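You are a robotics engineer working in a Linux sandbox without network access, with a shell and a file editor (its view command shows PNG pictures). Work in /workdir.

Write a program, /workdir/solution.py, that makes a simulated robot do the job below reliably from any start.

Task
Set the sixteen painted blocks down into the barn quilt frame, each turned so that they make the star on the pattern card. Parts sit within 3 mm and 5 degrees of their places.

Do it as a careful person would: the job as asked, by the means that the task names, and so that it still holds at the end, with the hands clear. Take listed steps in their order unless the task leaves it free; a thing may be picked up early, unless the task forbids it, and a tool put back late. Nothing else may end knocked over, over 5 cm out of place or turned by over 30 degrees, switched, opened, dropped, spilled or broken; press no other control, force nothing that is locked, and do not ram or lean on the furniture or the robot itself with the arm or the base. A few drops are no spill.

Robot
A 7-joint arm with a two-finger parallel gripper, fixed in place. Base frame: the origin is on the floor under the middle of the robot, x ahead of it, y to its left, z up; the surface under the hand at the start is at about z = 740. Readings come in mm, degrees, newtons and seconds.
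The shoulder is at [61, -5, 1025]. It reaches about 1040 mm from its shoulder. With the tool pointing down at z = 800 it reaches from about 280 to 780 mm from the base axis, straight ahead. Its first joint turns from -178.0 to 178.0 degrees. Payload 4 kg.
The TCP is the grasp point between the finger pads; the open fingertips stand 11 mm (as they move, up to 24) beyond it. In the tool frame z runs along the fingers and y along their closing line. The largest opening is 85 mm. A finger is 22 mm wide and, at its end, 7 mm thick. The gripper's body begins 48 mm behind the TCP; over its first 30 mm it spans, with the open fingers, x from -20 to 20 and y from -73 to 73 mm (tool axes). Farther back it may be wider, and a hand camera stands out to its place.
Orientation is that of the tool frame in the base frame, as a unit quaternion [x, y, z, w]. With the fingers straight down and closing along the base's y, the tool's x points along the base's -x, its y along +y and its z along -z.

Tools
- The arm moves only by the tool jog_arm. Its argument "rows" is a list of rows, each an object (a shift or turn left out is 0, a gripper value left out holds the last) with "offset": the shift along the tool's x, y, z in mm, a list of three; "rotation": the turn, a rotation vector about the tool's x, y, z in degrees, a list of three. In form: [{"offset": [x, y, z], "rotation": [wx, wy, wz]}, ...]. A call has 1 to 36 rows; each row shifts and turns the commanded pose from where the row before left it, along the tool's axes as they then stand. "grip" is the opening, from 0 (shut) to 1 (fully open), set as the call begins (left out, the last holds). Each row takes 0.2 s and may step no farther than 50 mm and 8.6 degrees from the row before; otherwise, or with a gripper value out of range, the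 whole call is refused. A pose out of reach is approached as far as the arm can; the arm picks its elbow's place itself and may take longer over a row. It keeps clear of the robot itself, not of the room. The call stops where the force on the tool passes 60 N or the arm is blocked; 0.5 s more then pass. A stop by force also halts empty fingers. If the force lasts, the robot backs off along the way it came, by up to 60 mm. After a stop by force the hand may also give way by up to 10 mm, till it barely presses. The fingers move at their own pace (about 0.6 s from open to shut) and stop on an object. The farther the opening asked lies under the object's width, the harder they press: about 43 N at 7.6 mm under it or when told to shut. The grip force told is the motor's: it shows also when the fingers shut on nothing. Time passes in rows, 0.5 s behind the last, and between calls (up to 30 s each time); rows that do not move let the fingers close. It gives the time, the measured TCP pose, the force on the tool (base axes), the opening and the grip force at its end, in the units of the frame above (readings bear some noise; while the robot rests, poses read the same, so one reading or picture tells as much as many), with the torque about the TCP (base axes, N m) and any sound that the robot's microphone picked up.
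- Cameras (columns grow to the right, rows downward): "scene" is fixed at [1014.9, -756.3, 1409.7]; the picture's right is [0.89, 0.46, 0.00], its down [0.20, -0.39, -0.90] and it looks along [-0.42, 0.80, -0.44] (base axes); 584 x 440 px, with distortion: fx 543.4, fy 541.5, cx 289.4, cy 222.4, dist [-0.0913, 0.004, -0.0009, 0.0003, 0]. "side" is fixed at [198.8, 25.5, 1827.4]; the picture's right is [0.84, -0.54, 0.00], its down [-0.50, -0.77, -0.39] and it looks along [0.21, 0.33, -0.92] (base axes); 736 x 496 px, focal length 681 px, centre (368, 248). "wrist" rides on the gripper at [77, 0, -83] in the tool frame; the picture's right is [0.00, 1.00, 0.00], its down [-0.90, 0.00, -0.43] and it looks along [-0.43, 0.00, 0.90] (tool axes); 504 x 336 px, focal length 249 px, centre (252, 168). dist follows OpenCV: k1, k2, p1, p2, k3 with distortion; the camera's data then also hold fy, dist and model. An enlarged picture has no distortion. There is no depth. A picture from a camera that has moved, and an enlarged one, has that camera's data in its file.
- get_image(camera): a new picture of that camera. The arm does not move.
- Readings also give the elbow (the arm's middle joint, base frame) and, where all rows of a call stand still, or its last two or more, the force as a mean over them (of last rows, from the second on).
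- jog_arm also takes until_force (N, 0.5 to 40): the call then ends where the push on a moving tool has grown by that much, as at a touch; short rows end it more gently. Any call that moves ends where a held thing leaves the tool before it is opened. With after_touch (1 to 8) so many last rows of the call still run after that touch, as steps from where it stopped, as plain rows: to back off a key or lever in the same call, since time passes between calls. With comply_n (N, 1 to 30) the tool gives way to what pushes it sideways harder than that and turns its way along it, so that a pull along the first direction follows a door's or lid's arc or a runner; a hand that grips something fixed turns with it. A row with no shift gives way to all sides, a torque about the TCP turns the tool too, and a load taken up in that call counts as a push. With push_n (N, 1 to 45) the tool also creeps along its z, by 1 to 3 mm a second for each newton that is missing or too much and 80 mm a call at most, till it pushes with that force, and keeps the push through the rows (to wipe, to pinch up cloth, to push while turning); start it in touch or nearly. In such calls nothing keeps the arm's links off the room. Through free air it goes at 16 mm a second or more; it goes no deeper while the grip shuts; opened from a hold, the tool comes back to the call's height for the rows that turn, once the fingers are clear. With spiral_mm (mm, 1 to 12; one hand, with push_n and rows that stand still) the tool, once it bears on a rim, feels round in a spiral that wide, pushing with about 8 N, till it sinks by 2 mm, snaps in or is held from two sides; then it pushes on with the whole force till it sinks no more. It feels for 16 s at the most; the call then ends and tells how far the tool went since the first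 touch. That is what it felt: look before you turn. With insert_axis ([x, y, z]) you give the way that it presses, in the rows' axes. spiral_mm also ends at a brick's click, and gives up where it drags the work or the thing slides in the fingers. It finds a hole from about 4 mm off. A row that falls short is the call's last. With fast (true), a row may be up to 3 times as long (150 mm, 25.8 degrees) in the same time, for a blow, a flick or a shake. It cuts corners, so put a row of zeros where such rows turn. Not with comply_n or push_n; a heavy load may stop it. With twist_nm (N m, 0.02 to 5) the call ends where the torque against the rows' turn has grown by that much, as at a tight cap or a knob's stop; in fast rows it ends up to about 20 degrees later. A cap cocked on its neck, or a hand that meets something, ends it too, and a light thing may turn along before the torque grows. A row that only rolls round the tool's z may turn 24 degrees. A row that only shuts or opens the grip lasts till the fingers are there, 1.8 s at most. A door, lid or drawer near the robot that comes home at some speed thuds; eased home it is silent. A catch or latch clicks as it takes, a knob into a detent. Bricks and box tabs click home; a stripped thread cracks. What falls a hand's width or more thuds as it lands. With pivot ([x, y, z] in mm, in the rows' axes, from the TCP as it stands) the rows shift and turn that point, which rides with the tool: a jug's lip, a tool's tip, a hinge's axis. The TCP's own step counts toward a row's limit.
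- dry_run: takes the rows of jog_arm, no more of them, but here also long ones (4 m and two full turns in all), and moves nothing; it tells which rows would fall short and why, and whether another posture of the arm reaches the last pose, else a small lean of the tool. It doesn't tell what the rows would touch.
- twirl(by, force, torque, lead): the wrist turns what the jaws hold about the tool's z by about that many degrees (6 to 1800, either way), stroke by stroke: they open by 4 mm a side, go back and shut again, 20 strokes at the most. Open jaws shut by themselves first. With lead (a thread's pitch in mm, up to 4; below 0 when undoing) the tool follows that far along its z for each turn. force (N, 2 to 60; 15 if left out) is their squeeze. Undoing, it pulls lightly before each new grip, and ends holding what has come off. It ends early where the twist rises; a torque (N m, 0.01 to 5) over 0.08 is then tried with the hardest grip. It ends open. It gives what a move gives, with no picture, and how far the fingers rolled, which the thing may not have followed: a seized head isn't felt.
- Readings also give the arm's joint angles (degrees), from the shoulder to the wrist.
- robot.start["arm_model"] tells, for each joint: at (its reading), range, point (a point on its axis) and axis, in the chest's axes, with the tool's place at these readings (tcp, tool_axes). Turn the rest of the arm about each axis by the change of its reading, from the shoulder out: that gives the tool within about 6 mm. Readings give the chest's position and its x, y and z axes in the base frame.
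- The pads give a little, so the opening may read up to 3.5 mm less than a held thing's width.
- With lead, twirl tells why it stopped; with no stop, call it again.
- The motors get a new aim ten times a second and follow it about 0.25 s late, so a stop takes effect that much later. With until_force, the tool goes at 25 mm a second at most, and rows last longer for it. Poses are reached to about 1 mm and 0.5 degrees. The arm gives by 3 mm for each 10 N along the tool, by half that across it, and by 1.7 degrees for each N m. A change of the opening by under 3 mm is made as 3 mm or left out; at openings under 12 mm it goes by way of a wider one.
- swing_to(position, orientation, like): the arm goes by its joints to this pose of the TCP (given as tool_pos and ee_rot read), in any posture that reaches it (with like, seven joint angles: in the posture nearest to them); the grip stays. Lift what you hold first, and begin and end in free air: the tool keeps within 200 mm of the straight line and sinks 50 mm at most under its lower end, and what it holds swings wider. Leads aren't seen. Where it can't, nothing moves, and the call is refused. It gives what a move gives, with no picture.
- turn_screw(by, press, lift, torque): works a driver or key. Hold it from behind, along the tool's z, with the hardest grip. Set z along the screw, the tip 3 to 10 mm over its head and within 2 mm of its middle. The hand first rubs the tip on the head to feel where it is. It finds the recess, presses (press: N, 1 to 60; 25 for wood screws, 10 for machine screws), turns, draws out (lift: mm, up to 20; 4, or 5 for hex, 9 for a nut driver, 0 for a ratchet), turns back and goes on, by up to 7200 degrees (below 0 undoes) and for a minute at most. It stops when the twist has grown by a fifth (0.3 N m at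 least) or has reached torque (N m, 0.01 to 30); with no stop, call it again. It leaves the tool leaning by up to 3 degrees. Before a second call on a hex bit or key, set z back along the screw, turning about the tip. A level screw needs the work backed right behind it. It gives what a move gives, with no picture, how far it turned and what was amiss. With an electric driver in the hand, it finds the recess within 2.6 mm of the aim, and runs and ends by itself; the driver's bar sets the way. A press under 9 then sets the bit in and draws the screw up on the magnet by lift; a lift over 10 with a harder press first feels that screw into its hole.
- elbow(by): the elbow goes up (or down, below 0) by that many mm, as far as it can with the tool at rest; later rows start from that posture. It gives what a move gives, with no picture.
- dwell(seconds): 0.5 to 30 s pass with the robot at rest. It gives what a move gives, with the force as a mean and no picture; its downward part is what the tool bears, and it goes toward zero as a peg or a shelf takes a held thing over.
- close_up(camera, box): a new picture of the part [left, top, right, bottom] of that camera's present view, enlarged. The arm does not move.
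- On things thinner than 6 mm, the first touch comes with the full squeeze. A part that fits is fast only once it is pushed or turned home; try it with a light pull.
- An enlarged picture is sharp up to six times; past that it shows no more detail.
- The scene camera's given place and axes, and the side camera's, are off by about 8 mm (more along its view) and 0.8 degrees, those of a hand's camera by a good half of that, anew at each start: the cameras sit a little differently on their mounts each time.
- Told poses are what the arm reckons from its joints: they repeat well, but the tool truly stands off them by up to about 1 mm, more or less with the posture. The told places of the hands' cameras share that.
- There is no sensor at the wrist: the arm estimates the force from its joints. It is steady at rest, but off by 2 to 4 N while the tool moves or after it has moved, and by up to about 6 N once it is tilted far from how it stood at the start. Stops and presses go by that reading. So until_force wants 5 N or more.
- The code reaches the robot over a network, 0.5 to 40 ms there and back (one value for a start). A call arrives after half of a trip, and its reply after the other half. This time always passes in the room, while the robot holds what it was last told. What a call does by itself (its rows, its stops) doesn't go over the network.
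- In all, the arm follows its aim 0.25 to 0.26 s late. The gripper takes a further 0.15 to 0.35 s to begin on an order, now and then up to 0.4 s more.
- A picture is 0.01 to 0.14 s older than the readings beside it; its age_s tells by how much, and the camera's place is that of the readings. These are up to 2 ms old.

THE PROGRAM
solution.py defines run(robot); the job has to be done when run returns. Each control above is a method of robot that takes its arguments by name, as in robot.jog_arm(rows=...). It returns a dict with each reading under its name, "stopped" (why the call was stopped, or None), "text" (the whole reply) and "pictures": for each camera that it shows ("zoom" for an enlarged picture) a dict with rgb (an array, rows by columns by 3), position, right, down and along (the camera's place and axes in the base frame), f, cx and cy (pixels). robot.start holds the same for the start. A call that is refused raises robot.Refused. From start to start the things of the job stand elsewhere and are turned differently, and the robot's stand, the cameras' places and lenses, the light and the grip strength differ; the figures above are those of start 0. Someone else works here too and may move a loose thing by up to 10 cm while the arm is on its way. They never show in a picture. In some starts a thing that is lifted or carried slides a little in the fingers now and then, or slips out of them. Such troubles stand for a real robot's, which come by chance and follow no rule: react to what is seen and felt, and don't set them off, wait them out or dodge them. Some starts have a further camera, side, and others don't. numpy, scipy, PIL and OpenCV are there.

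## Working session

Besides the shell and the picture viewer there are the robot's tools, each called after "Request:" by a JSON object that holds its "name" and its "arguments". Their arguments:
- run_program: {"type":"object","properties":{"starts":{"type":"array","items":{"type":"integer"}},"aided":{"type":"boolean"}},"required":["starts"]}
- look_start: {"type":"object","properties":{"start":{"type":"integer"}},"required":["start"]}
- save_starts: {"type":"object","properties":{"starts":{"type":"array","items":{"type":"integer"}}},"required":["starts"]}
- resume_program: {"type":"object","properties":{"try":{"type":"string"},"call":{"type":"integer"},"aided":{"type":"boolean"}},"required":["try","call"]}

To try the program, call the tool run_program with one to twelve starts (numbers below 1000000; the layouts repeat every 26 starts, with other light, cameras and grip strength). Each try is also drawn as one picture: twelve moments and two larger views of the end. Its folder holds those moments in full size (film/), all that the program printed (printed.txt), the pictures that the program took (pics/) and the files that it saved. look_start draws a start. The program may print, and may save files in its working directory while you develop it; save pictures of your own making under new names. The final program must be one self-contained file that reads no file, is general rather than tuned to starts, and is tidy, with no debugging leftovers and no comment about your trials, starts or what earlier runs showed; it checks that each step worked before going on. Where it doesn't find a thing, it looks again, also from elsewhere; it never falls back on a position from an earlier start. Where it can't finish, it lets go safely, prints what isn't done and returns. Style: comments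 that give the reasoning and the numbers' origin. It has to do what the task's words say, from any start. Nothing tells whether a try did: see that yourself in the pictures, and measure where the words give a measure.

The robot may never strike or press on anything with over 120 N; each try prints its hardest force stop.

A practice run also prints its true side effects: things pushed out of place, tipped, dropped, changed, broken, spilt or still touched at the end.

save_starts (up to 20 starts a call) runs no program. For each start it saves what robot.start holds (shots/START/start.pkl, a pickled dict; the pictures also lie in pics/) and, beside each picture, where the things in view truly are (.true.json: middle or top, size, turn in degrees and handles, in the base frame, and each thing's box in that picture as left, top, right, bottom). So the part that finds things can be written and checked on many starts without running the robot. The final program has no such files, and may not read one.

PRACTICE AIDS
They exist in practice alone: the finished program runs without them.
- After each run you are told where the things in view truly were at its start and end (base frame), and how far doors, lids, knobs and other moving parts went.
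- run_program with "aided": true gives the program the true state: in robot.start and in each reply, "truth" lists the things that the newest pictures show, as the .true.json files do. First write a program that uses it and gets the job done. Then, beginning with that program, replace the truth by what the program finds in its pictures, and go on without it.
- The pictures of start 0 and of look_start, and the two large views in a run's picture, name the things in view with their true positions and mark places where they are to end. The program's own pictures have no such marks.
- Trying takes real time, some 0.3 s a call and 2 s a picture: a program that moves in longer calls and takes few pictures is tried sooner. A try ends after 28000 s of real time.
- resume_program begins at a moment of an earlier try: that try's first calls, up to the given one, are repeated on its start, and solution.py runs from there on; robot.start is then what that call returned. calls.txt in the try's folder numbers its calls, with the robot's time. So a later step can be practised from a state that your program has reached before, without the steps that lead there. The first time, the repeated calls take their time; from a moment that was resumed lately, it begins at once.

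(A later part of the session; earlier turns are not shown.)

View /workdir/tmp/a.png

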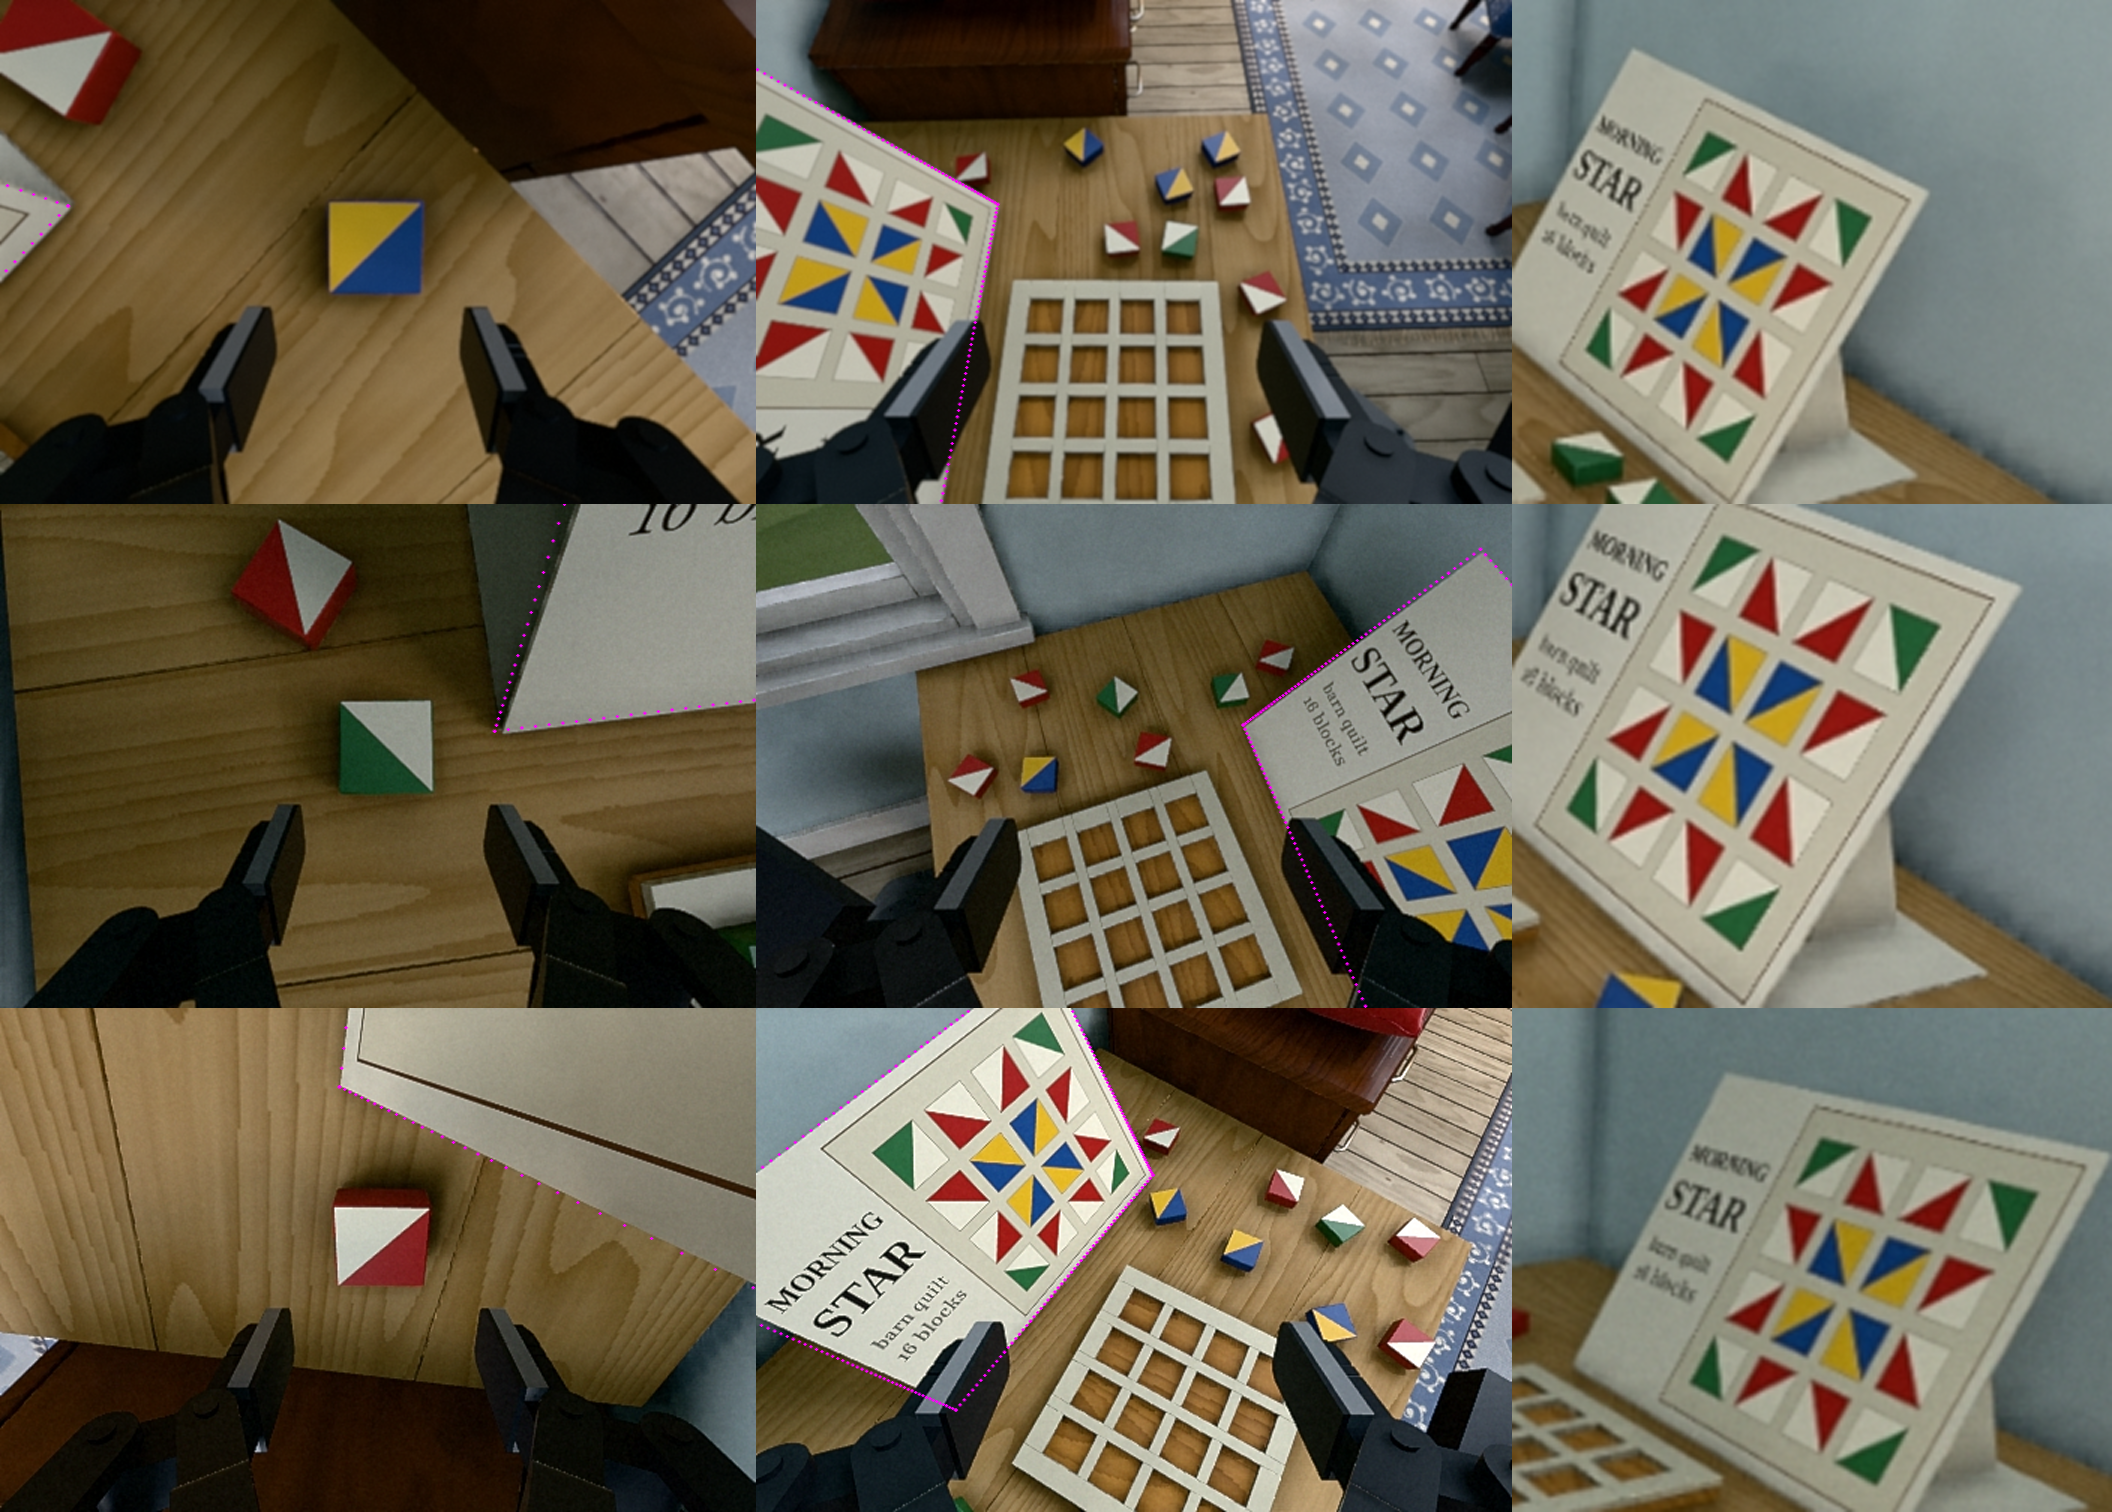

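```bash
cd /workdir && wc -l src/* && cat build.sh && cat src/a_base.py
```

```text
  193 src/a_base.py
  255 src/b_vision.py
   51 src/c_card.py
  213 src/d_plan.py
  369 src/e_job.py
   67 src/z_debug.py
 1148 total
#!/bin/bash
cd /workdir; cat src/a_base.py src/b_vision.py src/c_card.py src/d_plan.py src/e_job.py > solution.py
[ "$1" = final ] || cat src/z_debug.py >> solution.py
[ -n "$2" ] && cat $2 >> solution.py
python -m py_compile solution.py && wc -l solution.py
import itertools
from collections import namedtuple

import cv2
import numpy as np
from scipy import ndimage
from scipy.optimize import least_squares
from scipy.spatial import ConvexHull
from scipy.spatial.transform import Rotation

TABLE_Z = 740.0
PITCH = 60.0
POCKET = 47.0
FRAME_HALF = 138.0
LATTICE_H = 21.0
POCKET_DEPTH = 7.0
BLOCK_HALF = np.array([23.0, 23.0, 11.0])
CHAMFER = 1.0
PAINTS = ("red", "green", "blue")
UP = np.array([0.0, 0.0, 1.0])
CELLS = list(itertools.product(range(4), range(4)))

def heading(deg):
    return np.array([np.cos(np.radians(deg)), np.sin(np.radians(deg)), 0.0])

def bearing(v):
    return float(np.degrees(np.arctan2(v[1], v[0])))

def wrap(deg, period=360.0):
    return (deg + period / 2) % period - period / 2

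def turn(rotvec):
    return Rotation.from_rotvec(rotvec, degrees=True).as_matrix()

def apart(a, b):
    return float(np.hypot(a[0] - b[0], a[1] - b[1]))

def at_height(p, z):
    return np.array([p[0], p[1], z])

def box_corners(x, y, z):
    return np.array(list(itertools.product(x, y, z)), float)

def cell_centre(cell):
    return np.array([(1.5 - cell[0]) * PITCH, (1.5 - cell[1]) * PITCH, 0.0])

class Place:
    def __init__(self, R, p):
        self.R, self.p = np.array(R, float), np.array(p, float)

    @staticmethod
    def level(p, yaw):
        return Place(turn([0, 0, yaw]), p)

    def __call__(self, points):
        return np.asarray(points, float) @ self.R.T + self.p

    def local(self, points):
        return (np.asarray(points, float) - self.p) @ self.R

    def __mul__(self, other):
        return Place(self.R @ other.R, self(other.p))

    def inverse(self):
        return Place(self.R.T, -self.R.T @ self.p)

    def shifted(self, by):
        return Place(self.R, self.p + by)

    def nudged(self, delta, axes=np.eye(3)):
        return Place(turn(axes @ delta[3:]) @ self.R, self.p + axes @ delta[:3])

    def gap(self, other):
        angle = Rotation.from_matrix(self.R.T @ other.R).magnitude()
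        return float(np.linalg.norm(self.p - other.p)), float(np.degrees(angle))

    @property
    def yaw(self):
        return bearing(self.R[:, 0])

    @property
    def tilt(self):
        return float(np.degrees(np.arccos(np.clip(self.R[2, 2], -1, 1))))

Block = namedtuple("Block", "paint place")

# ---- arm

UPPER_ARM, FOREARM, WRIST_BACK = 420.0, 314.0, 309.0
REACH = (255.0, 729.0)

def fingertip(opening):
    return np.sqrt(57.0 ** 2 - (opening / 2 - 5) ** 2) - 32.0

def tool_at(position, yaw, lean=0.0):
    return Place(turn([0, 0, yaw]) @ turn([0, -lean, 0]) @ np.diag([1.0, -1.0, -1.0]), position)

def to_place(q):
    return Place(turn([q[4], q[5], 0.0]) @ tool_at(q[:3], q[3]).R, q[:3])

def to_coordinates(tool, near_yaw):
    axis = np.cross(-UP, tool.R[:, 2])
    sine = np.linalg.norm(axis)
    lean = axis * np.degrees(np.arctan2(sine, -tool.R[2, 2])) / max(sine, 1e-9)
    yaw = bearing(turn(-lean) @ tool.R[:, 0])
    return np.array([*tool.p, near_yaw + wrap(yaw - near_yaw), lean[0], lean[1]])

class Arm:
    def __init__(self, robot):
        self.robot = robot
        self.shoulder = np.add(robot.start["chest position"], [*robot.start["arm_model"]["point"][0][:2], 0.0])
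        self.take_over(robot.start)

    def take_over(self, reply):
        self.reply = reply
        self.aim = to_coordinates(self.tool, self.azimuth(self.tool.p) + reply["joint angles"][6])

    @property
    def tool(self):
        return Place(Rotation.from_quat(self.reply["ee_rot"]).as_matrix(), self.reply["tool_pos"])

    @property
    def opening(self):
        return float(np.clip(self.reply["gripper_width"], 0, 85))

    def azimuth(self, p):
        return bearing(p - self.shoulder)

    def roll(self, tool):
        return wrap(tool.yaw - self.azimuth(tool.p))

    def stretch(self, tool):
        return float(np.linalg.norm(tool((0, 0, -WRIST_BACK)) - self.shoulder))

    def reaches(self, tool):
        return REACH[0] < self.stretch(tool) < REACH[1]

    def upright_posture(self, tool):
        wrist = tool((0, 0, -WRIST_BACK)) - self.shoulder
        d = np.clip(np.linalg.norm(wrist), *REACH)
        spread = np.arccos((UPPER_ARM ** 2 + d ** 2 - FOREARM ** 2) / (2 * UPPER_ARM * d))
        j2 = np.degrees(np.arctan2(np.hypot(*wrist[:2]), wrist[2]) - spread)
        j4 = np.degrees(np.arccos((d ** 2 - UPPER_ARM ** 2 - FOREARM ** 2) / (2 * UPPER_ARM * FOREARM)))
        forearm = turn([0, 0, bearing(wrist)]) @ turn([0, j2 + j4, 0])
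        a, b, c = Rotation.from_matrix(forearm.T @ tool.R @ turn([0, 0, 180])).as_euler("ZYZ", degrees=True)
        if abs(a) > 90:
            a, b, c = a + 180, -b, c + 180
        return np.array([bearing(wrist), j2, 0.0, j4, wrap(-a), b, wrap(-c)])

    def twisted(self):
        return np.abs(self.reply["joint angles"] - self.upright_posture(self.tool))[[0, 2, 4]].max() > 50

    def swing(self, goal):
        try:
            self.take_over(self.robot.swing_to(position=goal.p.tolist(), like=self.upright_posture(goal).tolist(),
                                               orientation=Rotation.from_matrix(goal.R).as_quat().tolist()))
        except self.robot.Refused:
            self.move(goal)

    def path(self, goals, step):
        points = [self.aim]
        for goal in goals:
            a, b = points[-1], to_coordinates(goal, self.azimuth(goal.p))
            n = int(max(1, np.ceil(np.linalg.norm((b - a)[:3]) / step), np.ceil(np.linalg.norm((b - a)[3:]) / 8.0)))
            points += [a + (b - a) * (k + 1) / n for k in range(n)]
        return points

    def move(self, *goals, step=40.0, rest=0, opening=None, **options):
        if opening is not None:
            options["grip"] = opening / 85
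        points = self.path(goals + goals[-1:] * rest, step)
        for k in range(0, len(points) - 1, 36):
            part = [to_place(q) for q in points[k:k + 37]]
            steps = [a.inverse() * b for a, b in zip(part, part[1:])]
            rows = [{"offset": s.p.tolist(), "rotation": Rotation.from_matrix(s.R).as_rotvec(degrees=True).tolist()}
                    for s in steps]
            self.reply = self.robot.jog_arm(rows=rows, **options)
            self.aim = points[k + len(rows)]
            miss = to_coordinates(self.tool, self.aim[3]) - self.aim
            if self.reply["stopped"] or np.abs(miss).max() > 5:
                self.take_over(self.reply)
                return False
            self.aim = self.aim + 0.4 * miss
        return True

    def trim(self, goal):
        for _ in range(3):
            if apart(self.tool.p, goal.p) < 0.4 and self.tool.gap(goal)[1] < 0.4:
                break
            self.move(goal, rest=2)

    def grip(self, opening):
        self.reply = self.robot.jog_arm(rows=[{}], grip=opening / 85)
```

```bash
cd /workdir && cat src/b_vision.py src/c_card.py
```

```text
def paint_share(rgb, paint):
    r, g, b = np.moveaxis(rgb, -1, 0)
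    if paint == "red":
        lead = (r - g - 1.2 * np.abs(g - b)) / (r + 25) - 0.08
    elif paint == "green":
        lead = 1.5 * (g - np.maximum(r, b)) / (g + 25) - 0.04
    else:
        lead = (b - np.maximum(r, g)) / (b + 25) - 0.04
    return np.clip(lead / 0.14, 0, 1)

def whiteness(rgb):
    return (rgb.min(-1) + 1) / (rgb.max(-1) + 20)

class View:
    def __init__(self, picture, gains=1.0):
        self.rgb = (picture["rgb"] * np.asarray(gains)).astype(np.float32)
        self.camera = Place(np.array([picture[k] for k in ("right", "down", "along")]).T, picture["position"])
        self.focal = np.array([picture["f"], picture.get("fy", picture["f"])])
        self.centre = np.array([picture["cx"], picture["cy"]]) - 0.5
        self.dist = picture.get("dist")
        self.open = np.ones(self.rgb.shape[:2], np.float32)
        self.tool = None

    def attach(self, tool, mount, opening):
        self.tool, self.camera = tool, tool * mount
        self.open[:] = 1
        half, tip = opening / 2, fingertip(opening)
        for s in (1, -1):
            pad = box_corners((-11.5, 11.5), (s * half, s * (half + 8)), (tip + 0.5, tip - 38))
            back = box_corners((-8, 8), (s * (half + 8), s * (half + 13.5)), (tip - 6, tip - 44))
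            inner = np.vstack([box_corners((-20, 20), (s * half, s * (half + 13.5)), (tip - 38, tip - 46)),
                               box_corners((-20, 20), (s * 5, s * 20), (-68,))])
            outer = np.vstack([box_corners((-14, 14), (s * (half + 8), s * (half + 31)), (tip - 46,)),
                               box_corners((-14, 14), (s * 30, s * 75), (-62,))])
            for part in (pad, back, inner, outer):
                hull = cv2.convexHull(np.round(self.project(tool(part))).astype(np.int32))
                cv2.fillConvexPoly(self.open, hull, 0.0)
        return self

    def project(self, points, camera=None):
        c = (camera or self.camera).local(points)
        xy = c[..., :2] / np.maximum(c[..., 2:], 1e-3)
        if self.dist is not None:
            k1, k2, p1, p2, k3 = self.dist
            x, y = np.moveaxis(xy, -1, 0)
            r2 = np.minimum(x * x + y * y, 1.5)
            k = 1 + k1 * r2 + k2 * r2 ** 2 + k3 * r2 ** 3
            xy = np.stack([x * k + 2 * p1 * x * y + p2 * (r2 + 2 * x * x),
                           y * k + p1 * (r2 + 2 * y * y) + 2 * p2 * x * y], -1)
        return np.clip(xy * self.focal + self.centre, -1e4, 1e4)

    def read(self, uv):
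        grid = np.asarray(uv, np.float32).reshape(len(uv), -1, 2)
        rgb = cv2.remap(self.rgb, grid, None, cv2.INTER_LINEAR)
        seen = cv2.remap(self.open, grid, None, cv2.INTER_LINEAR) > 0.99
        return rgb.reshape(uv.shape[:-1] + (3,)), seen.reshape(uv.shape[:-1])

    def colours(self, points):
        return self.read(self.project(points))

    def hides(self, box, half, points):
        a = box.local(self.camera.p)
        d = box.local(points) - a
        d = np.where(np.abs(d) < 1e-9, 1e-9, d)
        t0, t1 = (-half - a) / d, (half - a) / d
        enter, leave = np.minimum(t0, t1).max(-1), np.maximum(t0, t1).min(-1)
        return (enter < leave) & (enter < 1) & (leave > 0)

def level_grid(centre, radius, z, step):
    g = np.arange(-radius, radius + step / 2, step)
    x, y = np.meshgrid(centre[0] + g, centre[1] + g)
    return np.stack([x, y, np.full_like(x, z)], -1)

def halved(mask):
    return cv2.resize(mask.astype(np.float32), None, fx=0.5, fy=0.5, interpolation=cv2.INTER_AREA)

def find_edges(view, points, along, inward, member, reach):
    uv = view.project(points)
    tangent = view.project(points + 0.1 * along) - uv
    tangent /= np.linalg.norm(tangent, axis=1, keepdims=True) + 1e-12
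    normal = tangent[:, ::-1] * (1, -1)
    normal *= -np.sign(np.sum((view.project(points + 0.1 * inward) - uv) * normal, 1, keepdims=True))
    t = np.arange(-reach - 2, reach + 2.1, 0.5)
    line = uv[:, None] + t[:, None] * normal[:, None]
    rgb, seen = view.read(line[:, :, None] + np.arange(-1, 2)[:, None] * tangent[:, None, None])
    rgb, seen = rgb.mean(2), seen.all(2)
    slope = np.linalg.norm((rgb[:, 2:] - rgb[:, :-2]) * (0.6, 1.0, 0.4), axis=-1)
    inside = member(rgb)
    drop = np.clip(inside[:, 1:-7] - inside[:, 7:-1], 0, 1) * (seen[:, 1:-7] & seen[:, 7:-1])
    strength = slope[:, 3:-3] * drop
    rows, k = np.arange(len(uv)), strength.argmax(1)
    good = (strength[rows, k] > 5) & (drop[rows, k] > 0.35)
    near = k[:, None] + 3 + np.arange(-3, 4)
    weight = slope[rows[:, None], near]
    weight = np.maximum(weight - 0.5 * weight.max(1, keepdims=True), 0) + 1e-9
    shift = (weight * t[near + 1]).sum(1) / weight.sum(1)
    return good, uv + shift[:, None] * normal, normal

def misfit(view, place, matches, camera=None):
    points, uv, normal = matches
    return np.sum((view.project(place(points), camera) - uv) * normal, 1)

def robust(r, scale=0.5):
    return np.sign(r) * np.sqrt(np.log1p((r / scale) ** 2))

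Fit = namedtuple("Fit", "place matches share")

def fit_place(view, start, edges, sigma, reaches, axes=np.eye(3)):
    delta, sigma = np.zeros(6), np.array(sigma, float)
    for reach in reaches:
        place = start.nudged(delta, axes)
        found, expected = [], 0
        for points, along, inward, member in edges(place):
            if len(points):
                good, uv, normal = find_edges(view, place(points), along @ place.R.T, inward @ place.R.T, member, reach)
                found.append((points[good], uv[good], normal[good]))
                expected += view.colours(place(points))[1].sum()
        matches = [np.concatenate(part) for part in zip(*found)]
        if not matches or len(matches[0]) < 12:
            return Fit(start, None, 0.0)
        scale = max(0.4, reach / 4)
        delta = least_squares(
            lambda d: np.concatenate([0.6 * robust(misfit(view, start.nudged(d, axes), matches), scale), d / sigma]),
            delta, method="lm", max_nfev=120).x
    place = start.nudged(delta, axes)
    error = np.abs(misfit(view, place, matches))
    return Fit(place, [m[error < 1] for m in matches], np.sum(np.exp(-(error / 0.9) ** 2)) / max(expected, 1))

# ---- frame

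def lattice_edges():
    edges = []
    for side in range(4):
        out, along = heading(90 * side), heading(90 * side + 90)
        edges += [(FRAME_HALF * out + s * along, along, -out) for s in np.linspace(-130, 130, 40)]
        edges += [(cell_centre(cell) + POCKET / 2 * out + s * along, along, out)
                  for cell in CELLS for s in np.linspace(-19, 19, 6)]
    return [np.array(part) for part in zip(*edges)]

LATTICE = lattice_edges()

def fit_frame(view, start, sigma, reaches, blocks=()):
    def edges(frame):
        points, along, inward = LATTICE
        keep = np.sum((frame.local(view.camera.p) - points) * inward, 1) > 0
        for block in blocks:
            keep &= ~view.hides(block, BLOCK_HALF + 0.3, frame(points + inward))
        return [(points[keep], along[keep], inward[keep], lambda rgb: np.clip((whiteness(rgb) - 0.45) / 0.3, 0, 1)
                 * np.clip((rgb[..., 1] - 18) / 22, 0, 1))]
    return fit_place(view, start, edges, sigma, reaches)

def spot_frame(views, centre, radius):
    step = 4.0
    grid = level_grid(centre, radius, TABLE_Z + LATTICE_H, step)
    whites = [np.where(seen, whiteness(rgb), 0.45).astype(np.float32) for rgb, seen in (view.colours(grid) for view in views)]
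    fine = level_grid((0, 0), 221, 0, step / 2)
    best = (-np.inf, None)
    for yaw in range(0, 90, 3):
        u, v = np.abs(np.moveaxis(fine @ turn([0, 0, yaw]), -1, 0)[:2])
        edge = np.maximum(u, v)
        pocket = (edge < 2 * PITCH) & (np.maximum(abs(u % PITCH - PITCH / 2), abs(v % PITCH - PITCH / 2)) < POCKET / 2)
        lattice, window = halved((edge < FRAME_HALF) & ~pocket), halved(edge < FRAME_HALF + 17)
        n = window.sum()
        template = (lattice - lattice.sum() / n) * window
        for white in whites:
            spread = cv2.filter2D(white ** 2, -1, window) - cv2.filter2D(white, -1, window) ** 2 / n
            score = cv2.filter2D(white, -1, template) / np.sqrt((template ** 2).sum() * (np.maximum(spread, 0) + 0.003 * n))
            k = np.unravel_index(score.argmax(), score.shape)
            if score[k] > best[0]:
                best = (float(score[k]), Place.level(grid[k], yaw))
    return best

def fit_mount(sightings, mount, frame):
    def unpack(d):
        return mount.nudged(d[:6]), frame.nudged(np.array([*d[6:9], 0, 0, d[9]]))
    def residuals(d):
        m, f = unpack(d)
        pixels = [misfit(view, f, matches, view.tool * m) / np.sqrt(len(matches[0])) * 6 for view, matches in sightings]
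        return np.concatenate(pixels + [d[:6] / (6, 6, 6, 0.7, 0.7, 0.7)])
    mount, frame = unpack(least_squares(residuals, np.zeros(10), method="lm").x)
    return mount, frame, max(np.abs(misfit(view, frame, matches, view.tool * mount)).mean() for view, matches in sightings)

# ---- blocks

FLAT = BLOCK_HALF[0] - CHAMFER
LIGHT_HALF = np.array([(1, -1, 0), (1, 1, 0), (-1, 1, 0)]) * FLAT + BLOCK_HALF[2] * UP
BLOCK_CORNERS = np.vstack([box_corners(*[(-h, h) for h in BLOCK_HALF - CHAMFER + CHAMFER * e]) for e in np.eye(3)])
LIGHT_SPOTS = np.array([(x, y, 11.0) for x in np.linspace(-18, 18, 9) for y in np.linspace(-18, 18, 9) if x + y > 4])
DARK_SPOTS = LIGHT_SPOTS * (-1, -1, 1)

def outline_points(corners, spacing=2.5):
    points, along = [], []
    for a, b in zip(corners, np.roll(corners, -1, 0)):
        length = np.linalg.norm(b - a)
        for s in np.arange(4.0, length - 3.5, spacing):
            points.append(a + (b - a) * s / length)
            along.append((b - a) / length)
    return np.array(points), np.array(along)

def fit_block(view, start, paint, sigma, reaches, others=(), axes=np.eye(3), lowest=-np.inf):
    def edges(block):
        rgb, seen = view.colours(block(LIGHT_SPOTS))
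        light = np.median(rgb[seen], 0) if seen.any() else np.zeros(3)
        hull = cv2.convexHull(view.project(block(BLOCK_CORNERS)).astype(np.float32), returnPoints=False)[:, 0]
        for corners, member in (
                (LIGHT_HALF, lambda c: np.clip(1.15 - 2.2 * np.linalg.norm(c - light, axis=-1) / (np.linalg.norm(light) + 1), 0, 1)),
                (BLOCK_CORNERS[hull], lambda c: paint_share(c, paint))):
            points, along = outline_points(corners)
            keep = block(points)[:, 2] > lowest
            for other in others:
                keep &= ~view.hides(other, BLOCK_HALF + 1, block(points))
            yield points[keep], along[keep], corners.mean(0) - points[keep], member
    return fit_place(view, start, edges, sigma, reaches, axes)

def face_score(view, block, paint, others=()):
    samples = []
    for spots in (DARK_SPOTS, LIGHT_SPOTS):
        rgb, seen = view.colours(block(spots))
        for other in others:
            seen &= ~view.hides(other, BLOCK_HALF + 1, block(spots))
        if seen.mean() < 0.7:
            return 0.0
        samples.append(rgb[seen])
    dark, light = samples
    level = np.median(light[:, 1])
    even = np.abs(light[:, 1] - level) < 0.25 * level
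    right = (whiteness(light) < 0.62) if paint == "blue" else (whiteness(light) > 0.62)
    if level < 1.15 * np.median(dark[:, 1]):
        return 0.0
    return float(min((paint_share(dark, paint) > 0.2).mean(), (even & right & (paint_share(light, paint) < 0.3)).mean()))

SPOT_STEP = 2.5

def spot_blocks(view, grid):
    rgb, seen = view.colours(grid)
    fine = level_grid((0, 0), 33.2, 0, SPOT_STEP / 2)
    bright = np.log(rgb[..., 1] + 10) * seen
    yaws = np.arange(0, 360, 10)
    halves = []
    for yaw in yaws:
        u, v = np.moveaxis(fine @ turn([0, 0, yaw]), -1, 0)[:2]
        half = halved((np.maximum(abs(u), abs(v)) < FLAT) & (u + v > 0))
        halves.append(half / half.sum())
    glow = np.array([cv2.filter2D(bright, -1, half) for half in halves])
    spotted = []
    for paint in PAINTS:
        share = paint_share(rgb, paint) * seen
        cover = np.array([cv2.filter2D(share, -1, half) for half in halves])
        dark = np.roll(cover, len(yaws) // 2, 0)
        score = np.where((dark > 0.45) & (cover < 0.3), 0.7 * (dark - cover) + glow, 0)
        best = score.max(0)
        for k in zip(*np.nonzero((best == ndimage.maximum_filter(best, 9)) & (best > 4.5))):
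            spotted.append((best[k], paint, Place.level(grid[k] - BLOCK_HALF[2] * UP, yaws[score[:, k[0], k[1]].argmax()])))
    return [Block(*s[1:]) for s in sorted(spotted, key=lambda s: -s[0])]

# ---- card

def printed_triangles(view):
    triangles = []
    for paint in PAINTS:
        mask = (paint_share(view.rgb, paint) * view.open > 0.5).astype(np.uint8)
        for contour in cv2.findContours(mask, cv2.RETR_EXTERNAL, cv2.CHAIN_APPROX_NONE)[0]:
            area = cv2.contourArea(contour)
            if area < 50:
                continue
            hull_area, corners = cv2.minEnclosingTriangle(contour.astype(np.float32))
            corners = corners[:, 0].astype(float)
            middles = (corners + np.roll(corners, 1, 0)) / 2
            around, seen = view.read(middles + 0.6 * (middles - corners.mean(0)))
            within = view.read(corners.mean(0, keepdims=True))[0][0]
            paler = around[:, 1].min() > max(1.25 * within[1], 0.6 * around[:, 1].max())
            if area > 0.78 * hull_area and seen.all() and paler and np.sum(whiteness(around) > 0.62) >= 2:
                triangles.append((paint, corners))
    return triangles

def read_card(view):
    triangles = printed_triangles(view)
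    if not 16 <= len(triangles) <= 22:
        return None
    corners = np.array([c for _, c in triangles], np.float32)
    middles = corners.mean(1)
    centres = np.array([cell_centre(cell)[:2] for cell in CELLS])
    square = np.float32([(1, 1), (1, -1), (-1, -1), (-1, 1)]) * 1.55 * PITCH
    lens = np.array([[view.focal[0], 0, view.centre[0]], [0, view.focal[1], view.centre[1]], [0, 0, 1]])
    for four in itertools.combinations(middles, 4):
        quad = np.float32(sorted(four, key=lambda p: bearing(p - np.mean(four, 0))))
        flat = cv2.perspectiveTransform(corners, cv2.getPerspectiveTransform(quad, np.float32(square)))
        apart = np.abs(flat.mean(1) - centres[:, None]).max(-1)
        if not apart.min(1).max() < 0.3 * PITCH:
            continue
        own = apart.argmin(1)
        signs = np.sign(flat[own] - centres[:, None])
        dark = signs.sum(1)
        if np.any(np.abs(dark) != 1):
            continue
        printed = np.c_[centres + dark * BLOCK_HALF[0] / 3, np.zeros(16)]
        _, rotvec, shift = cv2.solvePnP(printed, middles[own].astype(float), lens, None)
        lying = view.camera * Place(cv2.Rodrigues(rotvec)[0], shift[:, 0])
        if np.abs(view.project(lying(printed)) - middles[own]).max() > 2.5:
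            continue
        upright = max((Place.level((0, 0, 0), 90 * k) for k in range(4)), key=lambda q: (lying * q).R[2, 0])
        pattern = [(triangles[k][0], upright.inverse() * Place.level((*centre, 0), bearing(-corner) - 45))
                   for k, centre, corner in zip(own, centres, dark)]
        return lying * upright, pattern
    return None
```

```bash
cd /workdir && cat src/d_plan.py
```

```text
# ---- planning

CARD_MIDDLE = np.array([0.0, 65.0, -60.0])
CARD_HALF = np.array([155.0, 215.0, 60.0])
CARD_MARGIN = 12.0
SEAT_H = BLOCK_HALF[2] - POCKET_DEPTH
TRAVEL_Z = TABLE_Z + LATTICE_H + SEAT_H + BLOCK_HALF[2] + 14
LOOK_BACK = 70.0

def hand_spheres(opening):
    half, tip = opening / 2, fingertip(opening)
    parts = [(box_corners((-7.5, -2.5, 2.5, 7.5), (-half - 3.5, half + 3.5), (tip - 3.5, tip - 11, tip - 19)), 3.5),
             (box_corners((0,), (-half - 6.5, half + 6.5), (tip - 14, tip - 24, tip - 34)), 6.5),
             (box_corners((0,), (-half - 12, half + 12), (tip - 56,)), 22),
             (box_corners((0,), (-52, -20, 20, 52), (-70, -95)), 24),
             ([(80, 0, -88)], 22),
             ([(-42, 0, -104), (-42, 0, -125)], 16),
             ([(60, -30, -150), (60, 30, -150)], 28),
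             (box_corners((0,), (0,), (-130, -175, -220, -265, -310)), 50)]
    return np.vstack([np.c_[centres, np.full(len(centres), radius)] for centres, radius in parts])

BLOCK_SPHERES = np.c_[box_corners((-18, 0, 18), (-18, 0, 18), (-5, 5)), np.full(18, 6.5)]

def spheres_at(place, spheres):
    return np.c_[place(spheres[:, :3]), spheres[:, 3]]

def clearance(spheres, boxes):
    least = np.min(spheres[:, 2] - spheres[:, 3]) - TABLE_Z
    for place, half in boxes:
        outside = np.abs(place.local(spheres[:, :3])) - half
        distance = np.linalg.norm(np.maximum(outside, 0), axis=1) + np.minimum(outside.max(1), 0)
        least = min(least, np.min(distance - spheres[:, 3]))
    return float(least)

def grip_on(side, lean, depth):
    tool = tool_at((0, 0, 0), side, lean)
    pads = tool(box_corners((-11, 11), (0,), (fingertip(2 * BLOCK_HALF[0]),)))
    pinch = pads.mean(0) - 6 * tool.R[:, 2]
    return tool.shifted(-at_height(pinch, pads[:, 2].min() + depth - BLOCK_HALF[2]))

def beyond(sides, points):
    return (points[:, :2] @ sides[:, :2].T + sides[:, 2]).max(1)

def backed_off(tool, by=LOOK_BACK):
    return tool.shifted(-by * tool.R[:, 2])

def lifted(tool, block):
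    return tool.shifted(UP * max(TRAVEL_Z - block(BLOCK_CORNERS)[:, 2].min(), 14))

Grasp = namedtuple("Grasp", "cost grip opening direct")
PARKING_COST = 7.0

class Scene:
    def __init__(self, arm):
        self.arm = arm
        self.frame = self.card = None
        self.pattern = {}
        self.seated = set()
        self.loose = []
        self.setbacks = []
        self.table = []
        self.table_sides = self.room_sides = None

    def widen_table(self, points):
        self.table += list(points)
        foot = self.card(box_corners((-CARD_HALF[0],), CARD_MIDDLE[1] + CARD_HALF[1] * np.array([-1, 1]), (0,)))
        known = np.vstack([foot, self.frame.p, *self.table])[:, :2]
        self.table_sides = ConvexHull(known).equations
        self.room_sides = ConvexHull(np.vstack([known, self.arm.shoulder[:2]])).equations

    def target(self, cell):
        return self.frame * self.pattern[cell].place

    def open_cells(self):
        return [cell for cell in self.pattern if cell not in self.seated]

    def blocks(self, but=None):
        return [self.target(cell) for cell in self.seated] + [b.place for b in self.loose if b is not but]

    def card_box(self):
        return Place(self.card.R, self.card(CARD_MIDDLE)), CARD_HALF

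    def boxes(self, but=None, near=None):
        card, half = self.card_box()
        frame = (self.frame.shifted(-LATTICE_H / 2 * UP), np.array([FRAME_HALF, FRAME_HALF, LATTICE_H / 2]))
        return [(card, half + CARD_MARGIN), frame] + [
            (place, BLOCK_HALF) for place in self.blocks(but) if near is None or apart(place.p, near) < 190]

    def over_frame(self, points, margin=0.0):
        return np.abs(self.frame.local(points)[..., :2]).max(-1) < FRAME_HALF + margin

    def strain(self, tool):
        roll, stretch = abs(self.arm.roll(tool)), self.arm.stretch(tool)
        if roll > 165 or not self.arm.reaches(tool):
            return np.inf
        return (roll / 100) ** 3 + max(0, stretch - 705) / 8 + max(0, 280 - stretch) / 10

    def overhang(self, spheres):
        return max(0.0, np.max(beyond(self.room_sides, spheres) + spheres[:, 3]) - 50)

    def assess(self, block, grip, direct):
        tool = block.place * grip
        top = lifted(tool, block.place)
        cost = max(self.strain(stop) for stop in (tool, backed_off(tool), top))
        if cost == np.inf:
            return None
        cost += (180 - grip.tilt) / 6 + abs(wrap(grip.yaw, 90)) / 3 + 4 * sum(max(tool.gap(t)) < 10 for t in self.setbacks)
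        boxes = self.boxes(block, block.place.p)
        width = 2 * BLOCK_HALF @ np.abs(grip.R[:, 1])
        for play, worry, needed in ((16, 0, 1.5), (10, 1, 1.5), (4, 4, -1.5)):
            hand = hand_spheres(width + play)
            stops = [backed_off(tool, back) for back in (0, 20, 45, LOOK_BACK)] + [top]
            swept = np.vstack([spheres_at(stop, hand) for stop in stops])
            room = clearance(swept, boxes)
            if room > needed:
                return Grasp(cost + worry + max(0, 4 - room) / 2 + (self.overhang(swept) / 7) ** 2, grip, width + play, direct)
        return None

    def best_grasp(self, block):
        shallow = [(0, lean, 11 + lean ** 2 / 200, True) for lean in (0, 6, -6, 12, -12, 18)]
        deep = [(skew, lean, 18, False) for skew in (0, 10, -10, 20, -20) for lean in range(-18, 55, 6)]
        best = Grasp(np.inf, None, None, None)
        for options, surcharge in ((shallow, 0), (deep, PARKING_COST)):
            if best.cost < surcharge:
                break
            grasps = [self.assess(block, grip_on(side + skew, lean, depth), direct)
                      for side in range(0, 360, 90) for skew, lean, depth, direct in options]
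            for grasp in sorted(filter(None, grasps), key=lambda grasp: grasp.cost):
                if grasp.cost + surcharge >= best.cost:
                    break
                onward = self.best_cell(block, grasp.grip)[0] if grasp.direct else np.inf
                if onward > PARKING_COST + 2 and self.parking_place(block, grasp.grip):
                    onward, grasp = PARKING_COST + 2 * grasp.direct, grasp._replace(direct=False)
                if grasp.cost + onward < best.cost:
                    best = grasp._replace(cost=grasp.cost + onward)
        return best if best.grip else None

    def placing_cost(self, place, grip, but=None):
        tool = place * grip
        stops = (tool, lifted(tool, place), backed_off(tool))
        cost = max(self.strain(stop) for stop in stops)
        if cost == np.inf:
            return cost
        swept = np.vstack([spheres_at(stop, hand_spheres(2 * BLOCK_HALF[0])) for stop in stops])
        if clearance(swept, self.boxes(but, place.p)) < 0 or self.overhang(swept) > 12:
            return np.inf
        return cost

    def best_cell(self, block, grip):
        def vacant(place):
            return all(np.abs(place.local(other.place(BLOCK_CORNERS))[:, :2]).max(1).min() > BLOCK_HALF[0] + 4
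                       and apart(other.place.p, place.p) > 50 for other in self.loose if other is not block)
        return min([(self.placing_cost(self.target(cell), grip, block), cell) for cell in self.open_cells()
                    if self.pattern[cell].paint == block.paint and vacant(self.target(cell))], default=(np.inf, None))

    def parking_place(self, block, grip):
        card, half = self.card_box()
        spots = level_grid(self.frame.p, 500, TABLE_Z + BLOCK_HALF[2], 20).reshape(-1, 3)
        good = beyond(self.table_sides, spots) < 0
        good &= ~self.over_frame(spots, 55) & ((np.abs(card.local(spots)) - half).max(1) > 70)
        for place in self.blocks(block):
            good &= np.linalg.norm((spots - place.p)[:, :2], axis=1) > 85
        radius = np.linalg.norm((spots - self.arm.shoulder)[:, :2], axis=1)
        costs = 3 * np.maximum(abs(radius - 530) - 110, 0) + np.linalg.norm(spots - block.place.p, axis=1)
        for spot in spots[good][np.argsort(costs[good])][:150]:
            for roll in (0, 30, -30, 60, -60):
                place = Place.level(spot, self.arm.azimuth(spot) + roll - grip.yaw)
                if self.placing_cost(place, grip, block) < np.inf:
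                    return place
        return None

    def lookouts(self, point, opening):
        found = []
        for roll, lean in itertools.product((0, 50, -50, 100, -100, 150, -150), range(-12, 49, 12)):
            tool = backed_off(tool_at(at_height(point, TABLE_Z + 30), self.arm.azimuth(point) + roll, lean), 150)
            hand = spheres_at(tool, hand_spheres(opening))
            cost = self.strain(tool) + abs(lean) / 10 + self.overhang(hand)
            if cost < 25 and clearance(hand, self.boxes(near=point)) > 15:
                found.append((cost, tool))
        return [tool for _, tool in sorted(found, key=lambda f: f[0])]

    def route(self, goal, opening, held=None):
        spheres = hand_spheres(opening)
        if held is not None:
            spheres = np.vstack([spheres, spheres_at(held, BLOCK_SPHERES)])
        boxes = self.boxes()

        def margins(tools):
            swept = np.vstack([spheres_at(tool, spheres) for tool in tools])
            stretch = np.array([self.arm.stretch(tool) for tool in tools])
            return np.array([np.min(swept[:, 2] - swept[:, 3]) - TRAVEL_Z + 6, clearance(swept, boxes) - 5,
                             -self.overhang(swept), stretch.min() - REACH[0], REACH[1] - stretch.max()])

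        allowed = np.minimum(margins([self.arm.tool, goal]), 0) - 3

        def free(goals):
            return np.all(margins([to_place(q) for q in self.arm.path(goals, 20)]) > allowed)

        if free([goal]):
            return [goal]
        a, b = self.arm.aim, to_coordinates(goal, self.arm.azimuth(goal.p))
        chance = np.random.default_rng(0)
        for spread in np.linspace(20, 260, 400):
            vias = []
            for share in np.sort(chance.random(1 if spread < 120 else 2)):
                q = a + (b - a) * share
                q[:3] += spread * chance.uniform((-1, -1, 0), (1, 1, 0.7))
                q[3:] = (a + (b - a) * np.clip(share + chance.normal(0, 0.3), 0, 1))[3:]
                vias.append(to_place(q))
            if all(abs(self.arm.roll(via)) < 170 for via in vias) and free(vias + [goal]):
                return vias + [goal]
        return None
```

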